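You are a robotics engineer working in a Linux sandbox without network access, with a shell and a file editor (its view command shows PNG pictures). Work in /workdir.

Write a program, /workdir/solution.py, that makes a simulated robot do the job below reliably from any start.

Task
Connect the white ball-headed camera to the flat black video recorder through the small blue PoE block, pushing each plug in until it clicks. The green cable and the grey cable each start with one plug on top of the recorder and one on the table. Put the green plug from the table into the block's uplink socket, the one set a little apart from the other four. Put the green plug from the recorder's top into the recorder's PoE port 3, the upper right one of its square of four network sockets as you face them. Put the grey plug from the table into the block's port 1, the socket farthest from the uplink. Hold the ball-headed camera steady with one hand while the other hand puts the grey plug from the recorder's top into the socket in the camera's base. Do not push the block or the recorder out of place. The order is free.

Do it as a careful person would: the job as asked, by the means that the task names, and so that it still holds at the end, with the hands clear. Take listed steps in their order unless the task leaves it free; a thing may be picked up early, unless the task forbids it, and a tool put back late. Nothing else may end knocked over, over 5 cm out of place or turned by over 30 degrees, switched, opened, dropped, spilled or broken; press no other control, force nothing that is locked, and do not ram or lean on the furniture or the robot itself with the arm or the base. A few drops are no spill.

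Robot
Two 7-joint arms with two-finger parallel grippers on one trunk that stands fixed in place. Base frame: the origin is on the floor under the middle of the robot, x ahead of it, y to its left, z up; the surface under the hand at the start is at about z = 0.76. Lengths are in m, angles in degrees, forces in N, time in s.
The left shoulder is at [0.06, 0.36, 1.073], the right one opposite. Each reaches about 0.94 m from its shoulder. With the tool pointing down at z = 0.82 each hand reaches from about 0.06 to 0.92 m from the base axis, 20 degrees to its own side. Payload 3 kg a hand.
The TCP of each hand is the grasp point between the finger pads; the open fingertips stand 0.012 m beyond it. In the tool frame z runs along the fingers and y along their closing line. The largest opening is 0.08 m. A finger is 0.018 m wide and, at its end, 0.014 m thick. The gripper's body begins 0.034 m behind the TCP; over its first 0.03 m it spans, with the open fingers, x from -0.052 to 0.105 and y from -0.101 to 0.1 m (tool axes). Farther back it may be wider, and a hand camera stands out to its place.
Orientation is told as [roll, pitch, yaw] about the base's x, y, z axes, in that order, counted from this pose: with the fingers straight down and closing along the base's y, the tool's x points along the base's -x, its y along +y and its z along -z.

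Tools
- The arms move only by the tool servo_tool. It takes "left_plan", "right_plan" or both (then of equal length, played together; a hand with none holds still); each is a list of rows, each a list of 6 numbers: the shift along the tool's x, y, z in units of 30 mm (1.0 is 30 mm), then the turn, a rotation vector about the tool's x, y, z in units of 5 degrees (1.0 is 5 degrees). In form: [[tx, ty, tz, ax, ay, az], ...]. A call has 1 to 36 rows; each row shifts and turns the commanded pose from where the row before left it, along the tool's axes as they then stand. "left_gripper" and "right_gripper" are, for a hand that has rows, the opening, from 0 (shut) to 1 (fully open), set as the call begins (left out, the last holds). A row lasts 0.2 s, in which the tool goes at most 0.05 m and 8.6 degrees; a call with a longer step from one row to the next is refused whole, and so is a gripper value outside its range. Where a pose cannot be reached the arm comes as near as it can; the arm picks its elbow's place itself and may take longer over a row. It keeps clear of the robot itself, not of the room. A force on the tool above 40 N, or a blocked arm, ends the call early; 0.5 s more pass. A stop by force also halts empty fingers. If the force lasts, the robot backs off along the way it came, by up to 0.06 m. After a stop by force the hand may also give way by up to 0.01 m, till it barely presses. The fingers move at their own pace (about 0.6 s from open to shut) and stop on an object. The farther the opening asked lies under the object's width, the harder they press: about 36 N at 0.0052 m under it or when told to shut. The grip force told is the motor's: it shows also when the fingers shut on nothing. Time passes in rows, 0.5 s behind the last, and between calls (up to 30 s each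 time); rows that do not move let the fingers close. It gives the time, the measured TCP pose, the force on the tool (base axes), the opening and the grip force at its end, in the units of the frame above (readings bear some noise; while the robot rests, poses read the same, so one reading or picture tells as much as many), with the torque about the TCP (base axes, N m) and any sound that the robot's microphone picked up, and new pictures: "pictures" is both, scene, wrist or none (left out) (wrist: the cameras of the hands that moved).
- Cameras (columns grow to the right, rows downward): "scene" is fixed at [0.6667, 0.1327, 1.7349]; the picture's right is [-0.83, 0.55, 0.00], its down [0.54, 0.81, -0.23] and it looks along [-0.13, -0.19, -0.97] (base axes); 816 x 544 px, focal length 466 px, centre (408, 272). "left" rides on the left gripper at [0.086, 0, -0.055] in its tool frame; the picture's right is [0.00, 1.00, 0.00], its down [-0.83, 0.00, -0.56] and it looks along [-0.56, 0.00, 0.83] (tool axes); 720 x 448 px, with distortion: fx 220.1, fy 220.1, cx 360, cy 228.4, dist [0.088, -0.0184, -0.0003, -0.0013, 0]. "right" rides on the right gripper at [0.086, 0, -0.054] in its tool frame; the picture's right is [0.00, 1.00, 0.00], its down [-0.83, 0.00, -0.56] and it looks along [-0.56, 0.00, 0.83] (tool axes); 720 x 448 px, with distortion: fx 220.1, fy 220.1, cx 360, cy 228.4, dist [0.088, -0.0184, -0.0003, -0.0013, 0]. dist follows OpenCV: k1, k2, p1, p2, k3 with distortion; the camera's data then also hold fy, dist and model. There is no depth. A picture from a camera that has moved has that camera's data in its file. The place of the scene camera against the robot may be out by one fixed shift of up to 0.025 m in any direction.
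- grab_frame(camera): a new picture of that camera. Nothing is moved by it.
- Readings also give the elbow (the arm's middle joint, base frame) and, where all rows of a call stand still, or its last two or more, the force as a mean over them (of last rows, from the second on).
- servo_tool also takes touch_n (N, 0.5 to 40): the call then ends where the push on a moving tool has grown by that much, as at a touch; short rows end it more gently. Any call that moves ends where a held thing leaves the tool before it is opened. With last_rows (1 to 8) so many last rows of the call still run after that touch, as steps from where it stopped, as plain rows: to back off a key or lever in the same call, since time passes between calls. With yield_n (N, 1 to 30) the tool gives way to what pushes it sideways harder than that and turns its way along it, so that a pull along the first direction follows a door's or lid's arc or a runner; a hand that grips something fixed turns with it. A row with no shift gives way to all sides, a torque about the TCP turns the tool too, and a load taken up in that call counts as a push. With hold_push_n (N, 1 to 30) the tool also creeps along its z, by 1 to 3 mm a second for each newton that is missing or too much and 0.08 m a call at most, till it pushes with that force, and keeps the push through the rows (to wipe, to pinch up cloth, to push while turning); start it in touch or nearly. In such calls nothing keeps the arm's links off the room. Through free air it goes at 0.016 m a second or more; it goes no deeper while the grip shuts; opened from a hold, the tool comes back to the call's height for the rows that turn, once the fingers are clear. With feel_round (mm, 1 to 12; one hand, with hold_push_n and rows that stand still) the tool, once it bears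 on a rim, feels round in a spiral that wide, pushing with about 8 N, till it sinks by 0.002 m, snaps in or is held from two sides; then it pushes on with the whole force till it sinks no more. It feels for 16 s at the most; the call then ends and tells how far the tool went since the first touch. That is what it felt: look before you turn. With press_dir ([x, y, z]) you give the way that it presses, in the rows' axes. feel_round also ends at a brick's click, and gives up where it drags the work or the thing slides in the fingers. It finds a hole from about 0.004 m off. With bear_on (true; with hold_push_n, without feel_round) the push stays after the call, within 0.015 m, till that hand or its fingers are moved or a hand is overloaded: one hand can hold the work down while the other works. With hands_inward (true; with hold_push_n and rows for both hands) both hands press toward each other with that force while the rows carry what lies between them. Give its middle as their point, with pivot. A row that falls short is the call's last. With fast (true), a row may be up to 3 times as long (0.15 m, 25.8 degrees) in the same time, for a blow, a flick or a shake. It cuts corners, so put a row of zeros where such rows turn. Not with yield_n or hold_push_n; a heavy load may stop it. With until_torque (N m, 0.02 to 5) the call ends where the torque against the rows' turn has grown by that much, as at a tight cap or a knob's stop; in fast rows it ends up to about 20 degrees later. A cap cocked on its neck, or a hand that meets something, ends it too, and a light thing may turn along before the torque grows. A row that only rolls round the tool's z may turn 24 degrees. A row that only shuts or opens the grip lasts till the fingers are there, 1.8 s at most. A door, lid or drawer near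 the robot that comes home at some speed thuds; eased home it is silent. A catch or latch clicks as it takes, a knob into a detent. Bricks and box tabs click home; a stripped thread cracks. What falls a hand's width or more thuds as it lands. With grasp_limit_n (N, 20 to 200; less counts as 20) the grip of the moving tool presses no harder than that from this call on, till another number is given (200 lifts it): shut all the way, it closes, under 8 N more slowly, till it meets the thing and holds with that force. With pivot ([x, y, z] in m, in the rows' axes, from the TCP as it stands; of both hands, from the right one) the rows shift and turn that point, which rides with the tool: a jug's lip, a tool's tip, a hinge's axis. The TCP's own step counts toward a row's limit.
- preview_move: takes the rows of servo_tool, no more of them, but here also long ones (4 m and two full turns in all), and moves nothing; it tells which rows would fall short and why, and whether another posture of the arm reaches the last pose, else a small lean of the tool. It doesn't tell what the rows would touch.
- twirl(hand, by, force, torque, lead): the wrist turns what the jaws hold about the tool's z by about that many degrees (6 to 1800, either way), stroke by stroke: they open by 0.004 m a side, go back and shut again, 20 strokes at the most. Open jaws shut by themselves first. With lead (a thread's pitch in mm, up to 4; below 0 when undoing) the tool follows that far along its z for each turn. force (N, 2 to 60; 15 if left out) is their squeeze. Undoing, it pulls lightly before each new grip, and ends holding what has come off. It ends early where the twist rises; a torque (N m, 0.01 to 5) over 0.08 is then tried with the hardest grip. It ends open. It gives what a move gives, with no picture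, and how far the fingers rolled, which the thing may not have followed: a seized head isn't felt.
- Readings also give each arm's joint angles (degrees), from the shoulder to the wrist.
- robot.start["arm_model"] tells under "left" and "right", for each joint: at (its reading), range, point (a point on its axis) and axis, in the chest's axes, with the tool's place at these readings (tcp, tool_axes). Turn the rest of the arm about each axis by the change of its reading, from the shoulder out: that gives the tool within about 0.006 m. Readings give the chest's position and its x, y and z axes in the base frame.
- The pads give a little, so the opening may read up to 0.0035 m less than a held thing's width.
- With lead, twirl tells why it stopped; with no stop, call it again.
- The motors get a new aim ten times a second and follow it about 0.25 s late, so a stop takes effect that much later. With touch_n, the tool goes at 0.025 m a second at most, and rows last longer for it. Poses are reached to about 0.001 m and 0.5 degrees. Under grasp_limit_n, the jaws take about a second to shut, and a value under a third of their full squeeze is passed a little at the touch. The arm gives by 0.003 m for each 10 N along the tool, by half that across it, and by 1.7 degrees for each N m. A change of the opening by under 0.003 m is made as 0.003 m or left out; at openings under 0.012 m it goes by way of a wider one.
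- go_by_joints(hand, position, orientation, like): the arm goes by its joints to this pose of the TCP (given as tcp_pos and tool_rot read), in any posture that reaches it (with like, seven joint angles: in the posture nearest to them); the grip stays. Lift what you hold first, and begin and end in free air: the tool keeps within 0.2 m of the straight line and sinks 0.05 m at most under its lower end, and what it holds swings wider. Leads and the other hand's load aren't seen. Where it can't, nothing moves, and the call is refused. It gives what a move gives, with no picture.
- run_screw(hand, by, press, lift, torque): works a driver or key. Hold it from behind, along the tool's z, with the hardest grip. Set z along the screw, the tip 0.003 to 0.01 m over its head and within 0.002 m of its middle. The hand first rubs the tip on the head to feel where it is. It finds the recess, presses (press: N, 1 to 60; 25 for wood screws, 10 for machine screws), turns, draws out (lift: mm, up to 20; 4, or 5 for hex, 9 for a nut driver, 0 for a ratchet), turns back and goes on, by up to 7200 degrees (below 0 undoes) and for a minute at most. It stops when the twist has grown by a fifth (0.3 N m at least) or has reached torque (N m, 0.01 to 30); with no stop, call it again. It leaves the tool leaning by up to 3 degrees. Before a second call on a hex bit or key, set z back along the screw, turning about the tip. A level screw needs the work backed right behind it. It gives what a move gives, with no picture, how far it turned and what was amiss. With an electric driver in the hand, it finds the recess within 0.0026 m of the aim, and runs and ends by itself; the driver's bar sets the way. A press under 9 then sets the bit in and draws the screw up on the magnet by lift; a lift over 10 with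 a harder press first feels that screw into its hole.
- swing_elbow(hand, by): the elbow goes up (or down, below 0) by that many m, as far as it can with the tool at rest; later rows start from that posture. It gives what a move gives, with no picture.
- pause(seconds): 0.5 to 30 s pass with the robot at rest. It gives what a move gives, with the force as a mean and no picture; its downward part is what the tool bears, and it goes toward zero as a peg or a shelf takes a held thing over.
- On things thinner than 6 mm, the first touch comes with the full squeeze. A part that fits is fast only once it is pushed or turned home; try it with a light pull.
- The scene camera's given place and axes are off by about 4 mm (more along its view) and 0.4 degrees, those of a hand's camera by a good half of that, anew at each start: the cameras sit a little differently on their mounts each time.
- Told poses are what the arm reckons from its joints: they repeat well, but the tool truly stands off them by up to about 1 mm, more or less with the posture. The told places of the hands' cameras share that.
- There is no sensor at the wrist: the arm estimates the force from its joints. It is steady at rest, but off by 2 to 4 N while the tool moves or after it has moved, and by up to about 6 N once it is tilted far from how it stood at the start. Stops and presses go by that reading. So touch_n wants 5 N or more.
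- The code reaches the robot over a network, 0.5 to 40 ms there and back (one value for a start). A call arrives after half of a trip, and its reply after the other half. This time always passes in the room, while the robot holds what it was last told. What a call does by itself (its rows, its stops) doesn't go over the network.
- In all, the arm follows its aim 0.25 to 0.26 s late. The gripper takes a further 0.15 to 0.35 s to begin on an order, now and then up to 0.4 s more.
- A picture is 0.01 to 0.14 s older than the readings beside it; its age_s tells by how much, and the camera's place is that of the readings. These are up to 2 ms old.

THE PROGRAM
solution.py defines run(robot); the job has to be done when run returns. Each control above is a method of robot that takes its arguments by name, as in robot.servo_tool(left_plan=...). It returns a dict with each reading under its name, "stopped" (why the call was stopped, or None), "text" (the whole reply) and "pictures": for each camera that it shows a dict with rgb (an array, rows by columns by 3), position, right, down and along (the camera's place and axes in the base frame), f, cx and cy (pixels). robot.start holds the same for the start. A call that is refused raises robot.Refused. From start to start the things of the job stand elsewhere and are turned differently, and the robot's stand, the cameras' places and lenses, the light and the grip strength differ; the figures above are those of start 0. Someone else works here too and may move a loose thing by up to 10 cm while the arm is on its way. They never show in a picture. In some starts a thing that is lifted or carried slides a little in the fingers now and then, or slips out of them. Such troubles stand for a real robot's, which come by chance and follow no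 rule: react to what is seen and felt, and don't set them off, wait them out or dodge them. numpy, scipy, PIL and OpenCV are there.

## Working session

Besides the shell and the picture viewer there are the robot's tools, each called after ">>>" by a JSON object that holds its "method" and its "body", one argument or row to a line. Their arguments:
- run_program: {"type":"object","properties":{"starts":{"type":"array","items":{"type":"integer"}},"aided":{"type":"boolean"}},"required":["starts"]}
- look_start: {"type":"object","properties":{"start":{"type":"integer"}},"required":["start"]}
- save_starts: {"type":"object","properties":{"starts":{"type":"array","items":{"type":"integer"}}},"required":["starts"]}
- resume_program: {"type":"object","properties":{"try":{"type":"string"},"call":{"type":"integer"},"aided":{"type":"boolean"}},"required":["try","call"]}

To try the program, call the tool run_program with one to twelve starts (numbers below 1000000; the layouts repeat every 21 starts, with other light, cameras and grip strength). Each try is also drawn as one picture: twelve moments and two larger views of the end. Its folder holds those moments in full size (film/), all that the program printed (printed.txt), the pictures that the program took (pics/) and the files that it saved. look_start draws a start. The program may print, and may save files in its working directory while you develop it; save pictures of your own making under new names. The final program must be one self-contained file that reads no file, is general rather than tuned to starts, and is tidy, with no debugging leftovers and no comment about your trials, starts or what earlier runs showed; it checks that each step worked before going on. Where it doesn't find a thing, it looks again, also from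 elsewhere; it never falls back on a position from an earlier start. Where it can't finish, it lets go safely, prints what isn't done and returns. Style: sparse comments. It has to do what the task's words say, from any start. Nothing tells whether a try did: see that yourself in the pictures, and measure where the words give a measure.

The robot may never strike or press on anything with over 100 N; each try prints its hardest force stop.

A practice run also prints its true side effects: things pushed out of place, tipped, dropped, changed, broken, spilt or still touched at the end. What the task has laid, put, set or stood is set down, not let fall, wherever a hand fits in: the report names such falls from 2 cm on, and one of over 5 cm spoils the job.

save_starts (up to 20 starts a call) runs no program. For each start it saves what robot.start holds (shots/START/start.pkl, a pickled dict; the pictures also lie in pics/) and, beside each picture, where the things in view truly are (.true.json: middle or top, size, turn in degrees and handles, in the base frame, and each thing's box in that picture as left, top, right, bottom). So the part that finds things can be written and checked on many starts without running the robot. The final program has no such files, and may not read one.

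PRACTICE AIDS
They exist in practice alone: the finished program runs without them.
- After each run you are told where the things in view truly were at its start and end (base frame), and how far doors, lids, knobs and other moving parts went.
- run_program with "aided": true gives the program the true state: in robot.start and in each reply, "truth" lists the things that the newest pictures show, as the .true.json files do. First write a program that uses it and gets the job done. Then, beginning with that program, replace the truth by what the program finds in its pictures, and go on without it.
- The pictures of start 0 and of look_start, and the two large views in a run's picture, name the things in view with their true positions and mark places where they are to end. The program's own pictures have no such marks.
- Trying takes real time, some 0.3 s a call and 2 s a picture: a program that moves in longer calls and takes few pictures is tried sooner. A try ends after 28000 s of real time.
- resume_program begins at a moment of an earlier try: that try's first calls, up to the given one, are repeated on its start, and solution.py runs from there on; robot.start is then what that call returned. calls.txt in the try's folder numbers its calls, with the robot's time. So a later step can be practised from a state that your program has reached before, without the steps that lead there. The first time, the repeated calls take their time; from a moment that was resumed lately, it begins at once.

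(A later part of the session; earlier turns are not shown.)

View /workdir/runs/046_start225/film.png

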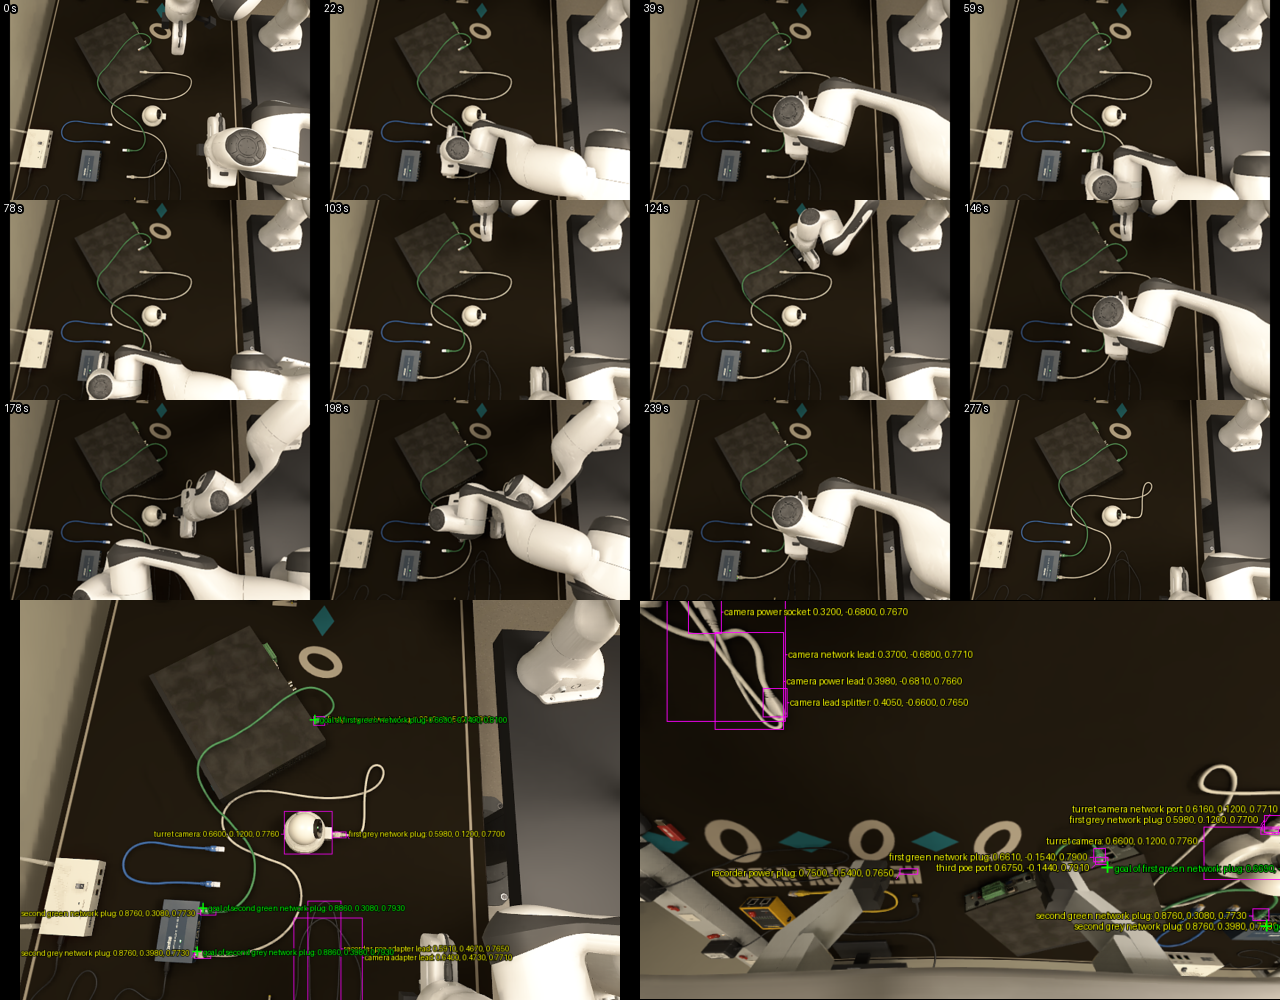

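>>> {"method": "run_program", "body": {
  "starts": [231,232,233,234,235,236,237,238,239,240]
}}

```text
start 231: the program ran to its end; ended at 239 s after 127 calls; force stops 0; side effects: none; picture: runs/047_start231/film.png
truly, at the start (base frame, m): second green network plug middle [0.72, 0.13, 0.765], turned -90.0 degrees; poe block uplink port middle [0.843, 0.159, 0.774], turned -90.0 degrees; first green network plug middle [0.691, -0.356, 0.813], turned -55.0 degrees; third poe port middle [0.625, -0.294, 0.791], turned -55.0 degrees; second grey network plug middle [0.691, 0.24, 0.765], turned -90.0 degrees; first poe block port middle [0.843, 0.249, 0.774], turned -90.0 degrees; turret camera middle [0.616, -0.022, 0.776], turned -85.0 degrees; first grey network plug middle [0.67, -0.23, 0.812], turned -90.0 degrees; turret camera network port middle [0.572, -0.026, 0.771], turned -85.0 degrees; camera adapter lead middle [0.584, 0.321, 0.771]; second grey network plug latch middle [0.704, 0.24, 0.77], turned to -0.0 degrees (shut 0.0, open 8.0); recorder poe adapter lead middle [0.541, 0.317, 0.765]; camera power plug middle [0.67, 0.34, 0.765], turned 180.0 degrees; recorder poe power plug middle [0.5, 0.36, 0.765], turned 180.0 degrees; second green network plug latch middle [0.733, 0.13, 0.77], turned to -0.0 degrees (shut 0.0, open 8.0); recorder poe adapter middle [0.58, 0.474, 0.809], turned -90.0 degrees
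truly, at the end (base frame, m): second green network plug middle [0.827, 0.159, 0.773], turned -90.0 degrees; first green network plug middle [0.61, -0.304, 0.79], turned -55.0 degrees; third poe port middle [0.625, -0.294, 0.791], turned -55.0 degrees; second grey network plug middle [0.827, 0.249, 0.773], turned -90.0 degrees; turret camera middle [0.616, -0.022, 0.776], turned -85.0 degrees; first grey network plug middle [0.554, -0.027, 0.77], turned -85.0 degrees; turret camera network port middle [0.571, -0.025, 0.771], turned -85.0 degrees; first left outlet switch middle [0.536, 0.49, 0.801], turned to 12.0 degrees (shut -12.0, open 12.0); recorder poe adapter middle [0.58, 0.474, 0.809], turned -90.0 degrees; recorder poe power plug middle [0.5, 0.36, 0.765], turned 180.0 degrees; recorder poe adapter lead middle [0.541, 0.317, 0.765]; camera adapter lead middle [0.584, 0.321, 0.771]; second left outlet switch middle [0.676, 0.49, 0.801], turned to 12.0 degrees (shut -12.0, open 12.0); camera power plug middle [0.67, 0.34, 0.765], turned 180.0 degrees; camera adapter middle [0.72, 0.478, 0.805], turned -90.0 degrees; grey network cable middle [0.547, -0.096, 0.77]
truly, parts that move: second grey network plug latch turns from 0 (shut) to 8 (open) degrees: -0 at the start, -0 to -0 on the way, -0 at the end; second green network plug latch turns from 0 (shut) to 8 (open) degrees: -0 at the start, -0 to -0 on the way, -0 at the end; turret camera head turns from 0 (shut) to 60 (open) degrees: -0 at the start, -0 to -0 on the way, 0 at the end; first grey network plug latch turns from 0 (shut) to 8 (open) degrees: -0 at the start, -0 to -0 on the way, -0 at the end; first green network plug latch turns from 0 (shut) to 8 (open) degrees: -0 at the start, -0 to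 -0 on the way, -0 at the end; first blue network plug latch turns from 0 (shut) to 8 (open) degrees: -0 at the start, -0 to -0 on the way, -0 at the end; second blue network plug latch turns from 0 (shut) to 8 (open) degrees: -0 at the start, -0 to -0 on the way, -0 at the end; second left outlet switch turns from -12 (shut) to 12 (open) degrees: 12 at the start, 12 to 12 on the way, 12 at the end

start 232: the program ran to its end; ended at 238 s after 127 calls; force stops 0; side effects: none; picture: runs/047_start232/film.png
truly, at the start (base frame, m): second green network plug middle [0.72, 0.13, 0.765], turned -90.0 degrees; poe block uplink port middle [0.843, 0.159, 0.774], turned -90.0 degrees; first green network plug middle [0.691, -0.356, 0.813], turned -55.0 degrees; second grey network plug middle [0.69, 0.24, 0.765], turned -90.0 degrees; first poe block port middle [0.843, 0.249, 0.774], turned -90.0 degrees; turret camera middle [0.604, -0.022, 0.776], turned 85.0 degrees; first grey network plug middle [0.67, -0.23, 0.812], turned -91.0 degrees; turret camera head middle [0.597, -0.021, 0.817], turned to -0.0 degrees (shut 0.0, open 60.0); recorder poe adapter lead middle [0.541, 0.317, 0.765]; camera adapter lead middle [0.588, 0.32, 0.771]; first grey network plug latch middle [0.683, -0.23, 0.817], turned to -0.0 degrees (shut 0.0, open 8.0); grey network cable middle [0.593, -0.192, 0.78]; recorder poe power plug middle [0.5, 0.36, 0.765], turned 180.0 degrees; camera power plug middle [0.67, 0.34, 0.765], turned 180.0 degrees; first green network plug latch middle [0.702, -0.348, 0.819], turned to -0.0 degrees (shut 0.0, open 8.0); recorder poe adapter middle [0.58, 0.474, 0.809], turned -90.0 degrees
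truly, at the end (base frame, m): second green network plug middle [0.828, 0.158, 0.773], turned -90.0 degrees; poe block uplink port middle [0.845, 0.158, 0.774], turned -90.0 degrees; first green network plug middle [0.61, -0.304, 0.79], turned -55.0 degrees; third poe port middle [0.625, -0.294, 0.791], turned -55.0 degrees; second grey network plug middle [0.827, 0.248, 0.773], turned -90.0 degrees; first poe block port middle [0.845, 0.248, 0.774], turned -90.0 degrees; turret camera middle [0.603, -0.022, 0.776], turned 84.0 degrees; first grey network plug middle [0.665, -0.028, 0.77], turned 84.0 degrees; first left outlet switch middle [0.536, 0.49, 0.801], turned to 12.0 degrees (shut -12.0, open 12.0); recorder poe adapter middle [0.58, 0.474, 0.809], turned -90.0 degrees; recorder poe power plug middle [0.5, 0.36, 0.765], turned 180.0 degrees; recorder poe adapter lead middle [0.541, 0.317, 0.765]; camera adapter lead middle [0.588, 0.32, 0.771]; second left outlet switch middle [0.676, 0.49, 0.801], turned to 12.0 degrees (shut -12.0, open 12.0); camera power plug middle [0.67, 0.34, 0.765], turned 180.0 degrees; camera adapter middle [0.72, 0.478, 0.805], turned -90.0 degrees
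truly, parts that move: turret camera head turns from 0 (shut) to 60 (open) degrees: -0 at the start, -0 to 0.8 on the way, 0.7 at the end; first grey network plug latch turns from 0 (shut) to 8 (open) degrees: -0 at the start, -0 to 4 on the way, -0 at the end; first green network plug latch turns from 0 (shut) to 8 (open) degrees: -0 at the start, -0 to -0 on the way, -0 at the end; second grey network plug latch turns from 0 (shut) to 8 (open) degrees: -0 at the start, -0 to -0 on the way, -0 at the end; second green network plug latch turns from 0 (shut) to 8 (open) degrees: -0 at the start, -0 to -0 on the way, -0 at the end; first blue network plug latch turns from 0 (shut) to 8 (open) degrees: -0 at the start, -0 to -0 on the way, -0 at the end; second blue network plug latch turns from 0 (shut) to 8 (open) degrees: -0 at the start, -0 to -0 on the way, -0 at the end; first left outlet switch turns from -12 (shut) to 12 (open) degrees: 12 at the start, 12 to 12 on the way, 12 at the end

start 233: the program ran to its end; ended at 251 s after 140 calls; force stops 1, the hardest at 40 N; side effects: none; picture: runs/047_start233/film.png
truly, at the start (base frame, m): second green network plug middle [0.72, 0.28, 0.765], turned -90.0 degrees; poe block uplink port middle [0.843, 0.309, 0.774], turned -90.0 degrees; first green network plug middle [0.691, -0.206, 0.813], turned -55.0 degrees; third poe port middle [0.625, -0.144, 0.791], turned -55.0 degrees; second grey network plug middle [0.69, 0.39, 0.765], turned -90.0 degrees; first poe block port middle [0.843, 0.399, 0.774], turned -90.0 degrees; turret camera middle [0.651, 0.135, 0.776], turned -84.0 degrees; first grey network plug middle [0.67, -0.08, 0.812], turned -90.0 degrees; turret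 camera network port middle [0.607, 0.13, 0.771], turned -84.0 degrees; first grey network plug latch middle [0.684, -0.08, 0.816], turned to -0.0 degrees (shut 0.0, open 8.0); first green network plug latch middle [0.702, -0.198, 0.819], turned to -0.0 degrees (shut 0.0, open 8.0); grey network cable middle [0.565, -0.055, 0.769]; recorder poe adapter lead middle [0.541, 0.467, 0.765]; camera adapter lead middle [0.587, 0.47, 0.771]; recorder poe power plug middle [0.5, 0.51, 0.765], turned 180.0 degrees; turret camera head middle [0.658, 0.136, 0.817], turned to -0.0 degrees (shut 0.0, open 60.0)
truly, at the end (base frame, m): second green network plug middle [0.825, 0.308, 0.773], turned -91.0 degrees; first green network plug middle [0.611, -0.154, 0.79], turned -55.0 degrees; third poe port middle [0.625, -0.144, 0.791], turned -55.0 degrees; second grey network plug middle [0.826, 0.398, 0.773], turned -91.0 degrees; turret camera middle [0.653, 0.135, 0.776], turned -84.0 degrees; first grey network plug middle [0.591, 0.128, 0.77], turned -84.0 degrees; turret camera network port middle [0.609, 0.13, 0.771], turned -84.0 degrees; recorder poe adapter lead middle [0.541, 0.467, 0.765]; camera adapter lead middle [0.587, 0.47, 0.771]; camera power plug middle [0.67, 0.49, 0.765], turned 180.0 degrees; camera lead splitter middle [0.355, -0.66, 0.765], turned -90.0 degrees; recorder power plug middle [0.7, -0.54, 0.765], turned 0.0 degrees; camera power lead middle [0.348, -0.681, 0.766]; alarm input terminal block middle [0.743, -0.343, 0.791], turned -55.0 degrees; camera network lead middle [0.32, -0.68, 0.771]; recorder power switch middle [0.771, -0.371, 0.778], turned to -12.0 degrees (shut -12.0, open 12.0)
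truly, parts that move: first grey network plug latch turns from 0 (shut) to 8 (open) degrees: -0 at the start, -0 to -0 on the way, -0 at the end; first green network plug latch turns from 0 (shut) to 8 (open) degrees: -0 at the start, -0 to -0 on the way, -0 at the end; turret camera head turns from 0 (shut) to 60 (open) degrees: -0 at the start, -0 to 0.5 on the way, 0.4 at the end; second green network plug latch turns from 0 (shut) to 8 (open) degrees: -0 at the start, -0 to -0 on the way, -0 at the end; second grey network plug latch turns from 0 (shut) to 8 (open) degrees: -0 at the start, -0 to -0 on the way, -0 at the end; second blue network plug latch turns from 0 (shut) to 8 (open) degrees: -0 at the start, -0 to -0 on the way, -0 at the end; first blue network plug latch turns from 0 (shut) to 8 (open) degrees: -0 at the start, -0 to -0 on the way, -0 at the end; recorder power switch turns from -12 (shut) to 12 (open) degrees: -12 at the start, -12 to -12 on the way, -12 at the end

start 234: the program ran to its end; ended at 236 s after 126 calls; force stops 0; side effects: none; picture: runs/047_start234/film.png
truly, at the start (base frame, m): second green network plug middle [0.77, 0.18, 0.765], turned -90.0 degrees; poe block uplink port middle [0.893, 0.209, 0.774], turned -90.0 degrees; first green network plug middle [0.741, -0.306, 0.813], turned -55.0 degrees; third poe port middle [0.675, -0.244, 0.791], turned -55.0 degrees; second grey network plug middle [0.74, 0.29, 0.765], turned -90.0 degrees; first poe block port middle [0.893, 0.299, 0.774], turned -90.0 degrees; turret camera middle [0.68, 0.029, 0.776], turned -80.0 degrees; first grey network plug middle [0.72, -0.18, 0.812], turned -90.0 degrees; turret camera network port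 middle [0.637, 0.021, 0.771], turned -80.0 degrees; grey network cable middle [0.608, -0.144, 0.769]; first green network plug latch middle [0.752, -0.298, 0.819], turned to -0.0 degrees (shut 0.0, open 8.0); recorder poe adapter lead middle [0.591, 0.367, 0.765]; turret camera head middle [0.687, 0.03, 0.817], turned to -0.0 degrees (shut 0.0, open 60.0); camera adapter lead middle [0.634, 0.372, 0.771]; recorder poe power plug middle [0.55, 0.41, 0.765], turned 180.0 degrees; camera power plug middle [0.72, 0.39, 0.765], turned 180.0 degrees
truly, at the end (base frame, m): second green network plug middle [0.876, 0.209, 0.773], turned -90.0 degrees; first green network plug middle [0.66, -0.254, 0.79], turned -55.0 degrees; third poe port middle [0.675, -0.244, 0.791], turned -55.0 degrees; second grey network plug middle [0.876, 0.299, 0.773], turned -90.0 degrees; first poe block port middle [0.894, 0.299, 0.774], turned -90.0 degrees; turret camera middle [0.68, 0.029, 0.776], turned -80.0 degrees; first grey network plug middle [0.619, 0.018, 0.77], turned -80.0 degrees; turret camera network port middle [0.637, 0.022, 0.771], turned -80.0 degrees; recorder poe power plug middle [0.55, 0.41, 0.765], turned 180.0 degrees; first left outlet switch middle [0.586, 0.54, 0.801], turned to 12.0 degrees (shut -12.0, open 12.0); recorder poe adapter middle [0.63, 0.524, 0.809], turned -90.0 degrees; recorder poe adapter lead middle [0.591, 0.367, 0.765]; camera adapter lead middle [0.634, 0.372, 0.771]; camera power plug middle [0.72, 0.39, 0.765], turned 180.0 degrees; second left outlet switch middle [0.726, 0.54, 0.801], turned to 12.0 degrees (shut -12.0, open 12.0); camera adapter middle [0.77, 0.528, 0.805], turned -90.0 degrees
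truly, parts that move: first green network plug latch turns from 0 (shut) to 8 (open) degrees: -0 at the start, -0 to -0 on the way, -0 at the end; turret camera head turns from 0 (shut) to 60 (open) degrees: -0 at the start, -0 to -0 on the way, 0 at the end; first grey network plug latch turns from 0 (shut) to 8 (open) degrees: -0 at the start, -0 to -0 on the way, -0 at the end; second grey network plug latch turns from 0 (shut) to 8 (open) degrees: -0 at the start, -0 to -0 on the way, -0 at the end; second green network plug latch turns from 0 (shut) to 8 (open) degrees: -0 at the start, -0 to -0 on the way, -0 at the end; first blue network plug latch turns from 0 (shut) to 8 (open) degrees: -0 at the start, -0 to -0 on the way, -0 at the end; second blue network plug latch turns from 0 (shut) to 8 (open) degrees: -0 at the start, -0 to -0 on the way, -0 at the end; first left outlet switch turns from -12 (shut) to 12 (open) degrees: 12 at the start, 12 to 12 on the way, 12 at the end

start 235: the program ran to its end; ended at 241 s after 126 calls; force stops 0; side effects: none; picture: runs/047_start235/film.png
truly, at the start (base frame, m): second green network plug middle [0.82, 0.18, 0.765], turned -90.0 degrees; poe block uplink port middle [0.943, 0.209, 0.774], turned -90.0 degrees; first green network plug middle [0.792, -0.306, 0.813], turned -55.0 degrees; third poe port middle [0.725, -0.244, 0.791], turned -55.0 degrees; second grey network plug middle [0.79, 0.29, 0.765], turned -90.0 degrees; first poe block port middle [0.943, 0.299, 0.774], turned -90.0 degrees; turret camera middle [0.71, 0.02, 0.776], turned -90.0 degrees; first grey network plug middle [0.77, -0.18, 0.812], turned -90.0 degrees; turret camera network port middle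 [0.666, 0.02, 0.771], turned -90.0 degrees; recorder poe power plug middle [0.6, 0.41, 0.765], turned 180.0 degrees; recorder poe adapter lead middle [0.641, 0.367, 0.765]; camera adapter lead middle [0.69, 0.373, 0.771]; turret camera head middle [0.717, 0.02, 0.817], turned to -0.0 degrees (shut 0.0, open 60.0); first left outlet switch middle [0.636, 0.54, 0.801], turned to 12.0 degrees (shut -12.0, open 12.0); recorder poe adapter middle [0.68, 0.524, 0.809], turned -90.0 degrees; first green network plug latch middle [0.802, -0.298, 0.818], turned to -0.0 degrees (shut 0.0, open 8.0)
truly, at the end (base frame, m): second green network plug middle [0.927, 0.209, 0.773], turned -90.0 degrees; poe block uplink port middle [0.944, 0.209, 0.774], turned -90.0 degrees; first green network plug middle [0.71, -0.254, 0.79], turned -55.0 degrees; third poe port middle [0.725, -0.244, 0.791], turned -55.0 degrees; second grey network plug middle [0.927, 0.299, 0.773], turned -90.0 degrees; first poe block port middle [0.945, 0.299, 0.774], turned -90.0 degrees; turret camera middle [0.71, 0.02, 0.776], turned -90.0 degrees; first grey network plug middle [0.648, 0.02, 0.77], turned -90.0 degrees; turret camera network port middle [0.666, 0.02, 0.771], turned -90.0 degrees; recorder poe power plug middle [0.6, 0.41, 0.765], turned 180.0 degrees; first left outlet switch middle [0.636, 0.54, 0.801], turned to 12.0 degrees (shut -12.0, open 12.0); recorder poe adapter lead middle [0.641, 0.367, 0.765]; recorder poe adapter middle [0.68, 0.524, 0.809], turned -90.0 degrees; camera adapter lead middle [0.69, 0.373, 0.771]; camera power plug middle [0.77, 0.39, 0.765], turned 180.0 degrees; second left outlet switch middle [0.776, 0.54, 0.801], turned to 12.0 degrees (shut -12.0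, open 12.0)
truly, parts that move: turret camera head turns from 0 (shut) to 60 (open) degrees: -0 at the start, -0.2 to -0 on the way, -0.2 at the end; first left outlet switch turns from -12 (shut) to 12 (open) degrees: 12 at the start, 12 to 12 on the way, 12 at the end; first green network plug latch turns from 0 (shut) to 8 (open) degrees: -0 at the start, -0 to -0 on the way, -0 at the end; first grey network plug latch turns from 0 (shut) to 8 (open) degrees: -0 at the start, -0 to -0 on the way, -0 at the end; second grey network plug latch turns from 0 (shut) to 8 (open) degrees: -0 at the start, -0 to -0 on the way, -0 at the end; second green network plug latch turns from 0 (shut) to 8 (open) degrees: -0 at the start, -0 to -0 on the way, -0 at the end; first blue network plug latch turns from 0 (shut) to 8 (open) degrees: -0 at the start, -0 to -0 on the way, -0 at the end; second blue network plug latch turns from 0 (shut) to 8 (open) degrees: -0 at the start, -0 to -0 on the way, -0 at the end

start 236: the program ran to its end; ended at 254 s after 137 calls; force stops 0; side effects: none; picture: runs/047_start236/film.png
truly, at the start (base frame, m): second green network plug middle [0.77, 0.23, 0.765], turned -90.0 degrees; poe block uplink port middle [0.893, 0.259, 0.774], turned -90.0 degrees; first green network plug middle [0.741, -0.256, 0.813], turned -55.0 degrees; third poe port middle [0.675, -0.194, 0.791], turned -55.0 degrees; second grey network plug middle [0.741, 0.34, 0.765], turned -90.0 degrees; first poe block port middle [0.893, 0.349, 0.774], turned -90.0 degrees; turret camera middle [0.671, 0.086, 0.776], turned -103.0 degrees; first grey network plug middle [0.72, -0.13, 0.812], turned -90.0 degrees; turret camera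 network port middle [0.628, 0.096, 0.771], turned -103.0 degrees; grey network cable middle [0.611, -0.099, 0.772]; first grey network plug latch middle [0.734, -0.13, 0.816], turned to -0.0 degrees (shut 0.0, open 8.0); recorder poe adapter lead middle [0.591, 0.417, 0.765]; recorder poe power plug middle [0.55, 0.46, 0.765], turned 180.0 degrees; first green network plug latch middle [0.752, -0.248, 0.819], turned to -0.0 degrees (shut 0.0, open 8.0); camera adapter lead middle [0.638, 0.427, 0.771]; turret camera head middle [0.678, 0.084, 0.817], turned to -0.0 degrees (shut 0.0, open 60.0)
truly, at the end (base frame, m): second green network plug middle [0.876, 0.258, 0.773], turned -89.0 degrees; first green network plug middle [0.66, -0.204, 0.79], turned -55.0 degrees; third poe port middle [0.675, -0.194, 0.791], turned -55.0 degrees; second grey network plug middle [0.875, 0.348, 0.773], turned -89.0 degrees; first poe block port middle [0.893, 0.348, 0.774], turned -89.0 degrees; turret camera middle [0.672, 0.086, 0.776], turned -103.0 degrees; first grey network plug middle [0.611, 0.099, 0.77], turned -103.0 degrees; recorder poe power plug middle [0.55, 0.46, 0.765], turned 180.0 degrees; recorder poe adapter lead middle [0.591, 0.417, 0.765]; first left outlet switch middle [0.586, 0.59, 0.801], turned to 12.0 degrees (shut -12.0, open 12.0); camera adapter lead middle [0.638, 0.427, 0.771]; recorder poe adapter middle [0.63, 0.574, 0.809], turned -90.0 degrees; camera power plug middle [0.72, 0.44, 0.765], turned 180.0 degrees; camera lead splitter middle [0.405, -0.71, 0.765], turned -90.0 degrees; second left outlet switch middle [0.726, 0.59, 0.801], turned to 12.0 degrees (shut -12.0, open 12.0); camera power lead middle [0.398, -0.731, 0.766]
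truly, parts that move: first grey network plug latch turns from 0 (shut) to 8 (open) degrees: -0 at the start, -0 to -0 on the way, -0 at the end; first green network plug latch turns from 0 (shut) to 8 (open) degrees: -0 at the start, -0 to -0 on the way, -0 at the end; turret camera head turns from 0 (shut) to 60 (open) degrees: -0 at the start, -0 to -0 on the way, 0 at the end; second green network plug latch turns from 0 (shut) to 8 (open) degrees: -0 at the start, -0 to -0 on the way, -0 at the end; second grey network plug latch turns from 0 (shut) to 8 (open) degrees: -0 at the start, -0 to -0 on the way, -0 at the end; first blue network plug latch turns from 0 (shut) to 8 (open) degrees: -0 at the start, -0 to -0 on the way, -0 at the end; second blue network plug latch turns from 0 (shut) to 8 (open) degrees: -0 at the start, -0 to -0 on the way, -0 at the end; first left outlet switch turns from -12 (shut) to 12 (open) degrees: 12 at the start, 12 to 12 on the way, 12 at the end

start 237: the program ran to its end; ended at 262 s after 147 calls; force stops 0; side effects: none; picture: runs/047_start237/film.png
truly, at the start (base frame, m): second green network plug middle [0.72, 0.23, 0.765], turned -90.0 degrees; poe block uplink port middle [0.843, 0.259, 0.774], turned -90.0 degrees; first green network plug middle [0.692, -0.256, 0.813], turned -55.0 degrees; third poe port middle [0.625, -0.194, 0.791], turned -55.0 degrees; second grey network plug middle [0.69, 0.34, 0.765], turned -90.0 degrees; first poe block port middle [0.843, 0.349, 0.774], turned -90.0 degrees; turret camera middle [0.61, 0.07, 0.776], turned -90.0 degrees; first grey network plug middle [0.67, -0.13, 0.812], turned -90.0 degrees; turret camera network port middle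 [0.566, 0.07, 0.771], turned -90.0 degrees; first green network plug latch middle [0.702, -0.248, 0.818], turned to -0.0 degrees (shut 0.0, open 8.0); first grey network plug latch middle [0.683, -0.13, 0.816], turned to -0.0 degrees (shut 0.0, open 8.0); camera adapter lead middle [0.59, 0.423, 0.771]; recorder poe adapter lead middle [0.541, 0.417, 0.765]; second grey network plug latch middle [0.704, 0.34, 0.77], turned to -0.0 degrees (shut 0.0, open 8.0); video recorder middle [0.804, -0.226, 0.783], turned -55.0 degrees; alarm input terminal block middle [0.743, -0.393, 0.791], turned -55.0 degrees
truly, at the end (base frame, m): second green network plug middle [0.829, 0.258, 0.773], turned -90.0 degrees; first green network plug middle [0.611, -0.204, 0.79], turned -55.0 degrees; third poe port middle [0.625, -0.194, 0.791], turned -55.0 degrees; second grey network plug middle [0.828, 0.348, 0.773], turned -90.0 degrees; turret camera middle [0.611, 0.07, 0.776], turned -89.0 degrees; first grey network plug middle [0.549, 0.07, 0.77], turned -89.0 degrees; turret camera network port middle [0.566, 0.07, 0.771], turned -89.0 degrees; recorder poe power plug middle [0.5, 0.46, 0.765], turned 180.0 degrees; recorder poe adapter lead middle [0.541, 0.417, 0.765]; camera adapter lead middle [0.59, 0.423, 0.771]; recorder poe adapter middle [0.58, 0.574, 0.809], turned -90.0 degrees; first left outlet switch middle [0.536, 0.59, 0.801], turned to 12.0 degrees (shut -12.0, open 12.0); camera power plug middle [0.67, 0.44, 0.765], turned 180.0 degrees; alarm input terminal block middle [0.743, -0.393, 0.791], turned -55.0 degrees; alarm output terminal block middle [0.743, -0.393, 0.777], turned -55.0 degrees; recorder power plug middle [0.7, -0.59, 0.765], turned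 0.0 degrees
truly, parts that move: first green network plug latch turns from 0 (shut) to 8 (open) degrees: -0 at the start, -0 to -0 on the way, -0 at the end; first grey network plug latch turns from 0 (shut) to 8 (open) degrees: -0 at the start, -0 to -0 on the way, -0 at the end; second grey network plug latch turns from 0 (shut) to 8 (open) degrees: -0 at the start, -0 to -0 on the way, -0 at the end; turret camera head turns from 0 (shut) to 60 (open) degrees: -0 at the start, -0.2 to -0 on the way, -0.2 at the end; second green network plug latch turns from 0 (shut) to 8 (open) degrees: -0 at the start, -0 to -0 on the way, -0 at the end; first blue network plug latch turns from 0 (shut) to 8 (open) degrees: -0 at the start, -0 to -0 on the way, -0 at the end; second blue network plug latch turns from 0 (shut) to 8 (open) degrees: -0 at the start, -0 to -0 on the way, -0 at the end; first left outlet switch turns from -12 (shut) to 12 (open) degrees: 12 at the start, 12 to 12 on the way, 12 at the end

start 238: the program ran to its end; ended at 256 s after 134 calls; force stops 0; side effects: none; picture: runs/047_start238/film.png
truly, at the start (base frame, m): second green network plug middle [0.77, 0.28, 0.765], turned -90.0 degrees; poe block uplink port middle [0.893, 0.309, 0.774], turned -90.0 degrees; first green network plug middle [0.742, -0.206, 0.813], turned -55.0 degrees; third poe port middle [0.675, -0.144, 0.791], turned -55.0 degrees; second grey network plug middle [0.74, 0.39, 0.765], turned -90.0 degrees; first poe block port middle [0.893, 0.399, 0.774], turned -90.0 degrees; turret camera middle [0.66, 0.12, 0.776], turned -90.0 degrees; first grey network plug middle [0.72, -0.08, 0.812], turned -90.0 degrees; turret camera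 network port middle [0.616, 0.12, 0.771], turned -90.0 degrees; recorder poe adapter lead middle [0.591, 0.467, 0.765]; camera adapter lead middle [0.64, 0.473, 0.771]; recorder poe power plug middle [0.55, 0.51, 0.765], turned 180.0 degrees; first grey network plug latch middle [0.733, -0.08, 0.816], turned to -0.0 degrees (shut 0.0, open 8.0); recorder poe adapter middle [0.63, 0.624, 0.809], turned -90.0 degrees; first green network plug latch middle [0.752, -0.198, 0.818], turned to -0.0 degrees (shut 0.0, open 8.0); camera power plug middle [0.72, 0.49, 0.765], turned 180.0 degrees
truly, at the end (base frame, m): second green network plug middle [0.876, 0.309, 0.773], turned -90.0 degrees; first green network plug middle [0.661, -0.154, 0.79], turned -55.0 degrees; third poe port middle [0.675, -0.144, 0.791], turned -55.0 degrees; second grey network plug middle [0.876, 0.399, 0.773], turned -90.0 degrees; turret camera middle [0.66, 0.12, 0.776], turned -90.0 degrees; first grey network plug middle [0.598, 0.119, 0.77], turned -90.0 degrees; turret camera network port middle [0.616, 0.12, 0.771], turned -90.0 degrees; recorder poe power plug middle [0.55, 0.51, 0.765], turned 180.0 degrees; recorder poe adapter lead middle [0.591, 0.467, 0.765]; camera adapter lead middle [0.64, 0.473, 0.771]; first left outlet switch middle [0.586, 0.64, 0.801], turned to 12.0 degrees (shut -12.0, open 12.0); recorder poe adapter middle [0.63, 0.624, 0.809], turned -90.0 degrees; camera lead splitter middle [0.405, -0.66, 0.765], turned -90.0 degrees; camera power lead middle [0.398, -0.681, 0.766]; camera network lead middle [0.37, -0.68, 0.771]; camera power plug middle [0.72, 0.49, 0.765], turned 180.0 degrees
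truly, parts that move: first grey network plug latch turns from 0 (shut) to 8 (open) degrees: -0 at the start, -0 to -0 on the way, -0 at the end; first green network plug latch turns from 0 (shut) to 8 (open) degrees: -0 at the start, -0 to -0 on the way, -0 at the end; turret camera head turns from 0 (shut) to 60 (open) degrees: -0 at the start, -0.3 to -0 on the way, -0.3 at the end; second green network plug latch turns from 0 (shut) to 8 (open) degrees: -0 at the start, -0 to -0 on the way, -0 at the end; second grey network plug latch turns from 0 (shut) to 8 (open) degrees: -0 at the start, -0 to -0 on the way, -0 at the end; second blue network plug latch turns from 0 (shut) to 8 (open) degrees: -0 at the start, -0 to -0 on the way, -0 at the end; first blue network plug latch turns from 0 (shut) to 8 (open) degrees: -0 at the start, -0 to -0 on the way, -0 at the end; first left outlet switch turns from -12 (shut) to 12 (open) degrees: 12 at the start, 12 to 12 on the way, 12 at the end

start 239: the program ran to its end; ended at 233 s after 124 calls; force stops 0; side effects: none; picture: runs/047_start239/film.png
truly, at the start (base frame, m): second green network plug middle [0.72, 0.13, 0.765], turned -90.0 degrees; poe block uplink port middle [0.843, 0.159, 0.774], turned -90.0 degrees; first green network plug middle [0.692, -0.356, 0.813], turned -55.0 degrees; second grey network plug middle [0.69, 0.24, 0.765], turned -90.0 degrees; first poe block port middle [0.843, 0.249, 0.774], turned -90.0 degrees; turret camera middle [0.625, -0.01, 0.776], turned -163.0 degrees; first grey network plug middle [0.67, -0.23, 0.812], turned -90.0 degrees; turret camera network port middle [0.612, 0.033, 0.771], turned -163.0 degrees; first grey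 network plug latch middle [0.683, -0.23, 0.816], turned to -0.0 degrees (shut 0.0, open 8.0); first green network plug latch middle [0.702, -0.348, 0.819], turned to -0.0 degrees (shut 0.0, open 8.0); grey network cable middle [0.556, -0.192, 0.769]; green network cable middle [0.762, -0.181, 0.789]; second grey network plug latch middle [0.704, 0.24, 0.77], turned to -0.0 degrees (shut 0.0, open 8.0); turret camera head middle [0.627, -0.017, 0.817], turned to -0.0 degrees (shut 0.0, open 60.0); camera adapter lead middle [0.582, 0.327, 0.771]; camera power plug middle [0.67, 0.34, 0.765], turned 180.0 degrees
truly, at the end (base frame, m): second green network plug middle [0.827, 0.158, 0.773], turned -89.0 degrees; poe block uplink port middle [0.845, 0.158, 0.774], turned -89.0 degrees; first green network plug middle [0.61, -0.304, 0.79], turned -55.0 degrees; third poe port middle [0.625, -0.294, 0.791], turned -55.0 degrees; second grey network plug middle [0.826, 0.248, 0.773], turned -89.0 degrees; first poe block port middle [0.844, 0.248, 0.774], turned -89.0 degrees; turret camera middle [0.626, -0.01, 0.776], turned -162.0 degrees; first grey network plug middle [0.607, 0.049, 0.77], turned -162.0 degrees; turret camera network port middle [0.612, 0.032, 0.771], turned -162.0 degrees; recorder poe power plug middle [0.5, 0.36, 0.765], turned 180.0 degrees; recorder poe adapter lead middle [0.541, 0.317, 0.765]; camera adapter lead middle [0.582, 0.327, 0.771]; second left outlet switch middle [0.676, 0.49, 0.801], turned to 12.0 degrees (shut -12.0, open 12.0); camera power plug middle [0.67, 0.34, 0.765], turned 180.0 degrees; camera adapter middle [0.72, 0.478, 0.805], turned -90.0 degrees; alarm input terminal block middle [0.743, -0.493, 0.791], turned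 -55.0 degrees
truly, parts that move: first grey network plug latch turns from 0 (shut) to 8 (open) degrees: -0 at the start, -0 to -0 on the way, -0 at the end; first green network plug latch turns from 0 (shut) to 8 (open) degrees: -0 at the start, -0 to -0 on the way, -0 at the end; second grey network plug latch turns from 0 (shut) to 8 (open) degrees: -0 at the start, -0 to -0 on the way, -0 at the end; turret camera head turns from 0 (shut) to 60 (open) degrees: -0 at the start, -0.8 to -0 on the way, -0.8 at the end; second green network plug latch turns from 0 (shut) to 8 (open) degrees: -0 at the start, -0 to -0 on the way, -0 at the end; first blue network plug latch turns from 0 (shut) to 8 (open) degrees: -0 at the start, -0 to -0 on the way, -0 at the end; second blue network plug latch turns from 0 (shut) to 8 (open) degrees: -0 at the start, -0 to -0 on the way, -0 at the end; first left outlet switch turns from -12 (shut) to 12 (open) degrees: 12 at the start, 12 to 12 on the way, 12 at the end

start 240: the program ran to its end; ended at 275 s after 142 calls; force stops 0; side effects: none; picture: runs/047_start240/film.png
truly, at the start (base frame, m): second green network plug middle [0.77, 0.18, 0.765], turned -90.0 degrees; poe block uplink port middle [0.893, 0.209, 0.774], turned -90.0 degrees; first green network plug middle [0.742, -0.306, 0.813], turned -55.0 degrees; second grey network plug middle [0.74, 0.29, 0.765], turned -90.0 degrees; first poe block port middle [0.893, 0.299, 0.774], turned -90.0 degrees; turret camera middle [0.66, 0.02, 0.776], turned -90.0 degrees; first grey network plug middle [0.72, -0.18, 0.812], turned -90.0 degrees; turret camera network port middle [0.616, 0.02, 0.771], turned -90.0 degrees; camera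 adapter lead middle [0.64, 0.373, 0.771]; recorder poe adapter lead middle [0.591, 0.367, 0.765]; recorder poe power plug middle [0.55, 0.41, 0.765], turned 180.0 degrees; second grey network plug latch middle [0.754, 0.29, 0.77], turned to -0.0 degrees (shut 0.0, open 8.0); camera power plug middle [0.72, 0.39, 0.765], turned 180.0 degrees; first grey network plug latch middle [0.733, -0.18, 0.816], turned to -0.0 degrees (shut 0.0, open 8.0); second green network plug latch middle [0.783, 0.18, 0.77], turned to -0.0 degrees (shut 0.0, open 8.0); turret camera head middle [0.667, 0.02, 0.817], turned to -0.0 degrees (shut 0.0, open 60.0)
truly, at the end (base frame, m): second green network plug middle [0.877, 0.209, 0.773], turned -90.0 degrees; first green network plug middle [0.661, -0.254, 0.79], turned -55.0 degrees; third poe port middle [0.675, -0.244, 0.791], turned -55.0 degrees; second grey network plug middle [0.877, 0.299, 0.773], turned -90.0 degrees; turret camera middle [0.66, 0.02, 0.776], turned -90.0 degrees; first grey network plug middle [0.598, 0.02, 0.77], turned -90.0 degrees; turret camera network port middle [0.616, 0.02, 0.771], turned -90.0 degrees; recorder poe power plug middle [0.55, 0.41, 0.765], turned 180.0 degrees; first left outlet switch middle [0.586, 0.54, 0.801], turned to 12.0 degrees (shut -12.0, open 12.0); recorder poe adapter middle [0.63, 0.524, 0.809], turned -90.0 degrees; recorder poe adapter lead middle [0.591, 0.367, 0.765]; camera adapter lead middle [0.64, 0.373, 0.771]; camera power plug middle [0.72, 0.39, 0.765], turned 180.0 degrees; second left outlet switch middle [0.726, 0.54, 0.801], turned to 12.0 degrees (shut -12.0, open 12.0); camera adapter middle [0.77, 0.528, 0.805], turned -90.0 degrees; alarm input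 terminal block middle [0.793, -0.443, 0.791], turned -55.0 degrees
truly, parts that move: second grey network plug latch turns from 0 (shut) to 8 (open) degrees: -0 at the start, -0 to -0 on the way, -0 at the end; first grey network plug latch turns from 0 (shut) to 8 (open) degrees: -0 at the start, -0 to -0 on the way, -0 at the end; second green network plug latch turns from 0 (shut) to 8 (open) degrees: -0 at the start, -0 to -0 on the way, -0 at the end; turret camera head turns from 0 (shut) to 60 (open) degrees: -0 at the start, -0 to -0 on the way, 0 at the end; first green network plug latch turns from 0 (shut) to 8 (open) degrees: -0 at the start, -0 to -0 on the way, -0 at the end; first blue network plug latch turns from 0 (shut) to 8 (open) degrees: -0 at the start, -0 to -0 on the way, -0 at the end; second blue network plug latch turns from 0 (shut) to 8 (open) degrees: -0 at the start, -0 to -0 on the way, -0 at the end; first left outlet switch turns from -12 (shut) to 12 (open) degrees: 12 at the start, 12 to 12 on the way, 12 at the end
Trouble with the grey plug from the recorder in the camera: the plug slipped out of the fingers.
```

```bash
cd /workdir; paste <(cut -c1-40 runs/047_start233/calls.txt) <(cut -c1-40 runs/047_start234/calls.txt) | column -t -s$'\t' | head -142; ls runs/047_start233/pics | head -100 | tr '\n' ' '
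```

```text
000_left.json 000_left.png 000_right.json 000_right.png 000_scene.json 000_scene.png 004_left.json 004_left.png 005_right.json 005_right.png 009_left.json 009_left.png 014_left.json 014_left.png 018_left.json 018_left.png 020_left.json 020_left.png 023_left.json 023_left.png 026_left.json 026_left.png 028_left.json 028_left.png 032_left.json 032_left.png 034_left.json 034_left.png 037_left.json 037_left.png 040_left.json 040_left.png 042_left.json 042_left.png 045_left.json 045_left.png 055_left.json 055_left.png 056_right.json 056_right.png 060_left.json 060_left.png 065_left.json 065_left.png 069_left.json 069_left.png 071_left.json 071_left.png 074_left.json 074_left.png 077_left.json 077_left.png 079_left.json 079_left.png 082_left.json 082_left.png 091_left.json 091_left.png 092_right.json 092_right.png 096_right.json 096_right.png 101_right.json 101_right.png 104_right.json 104_right.png 107_right.json 107_right.png 109_right.json 109_right.png 112_right.json 112_right.png 114_right.json 114_right.png 117_right.json 117_right.png 126_left.json 126_left.png 127_right.json 127_right.png 131_right.json 131_right.png 136_right.json 136_right.png 142_left.json 142_left.png 147_right.json 147_right.png 150_right.json 150_right.png 152_right.json 152_right.png bash: column: command not found
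```

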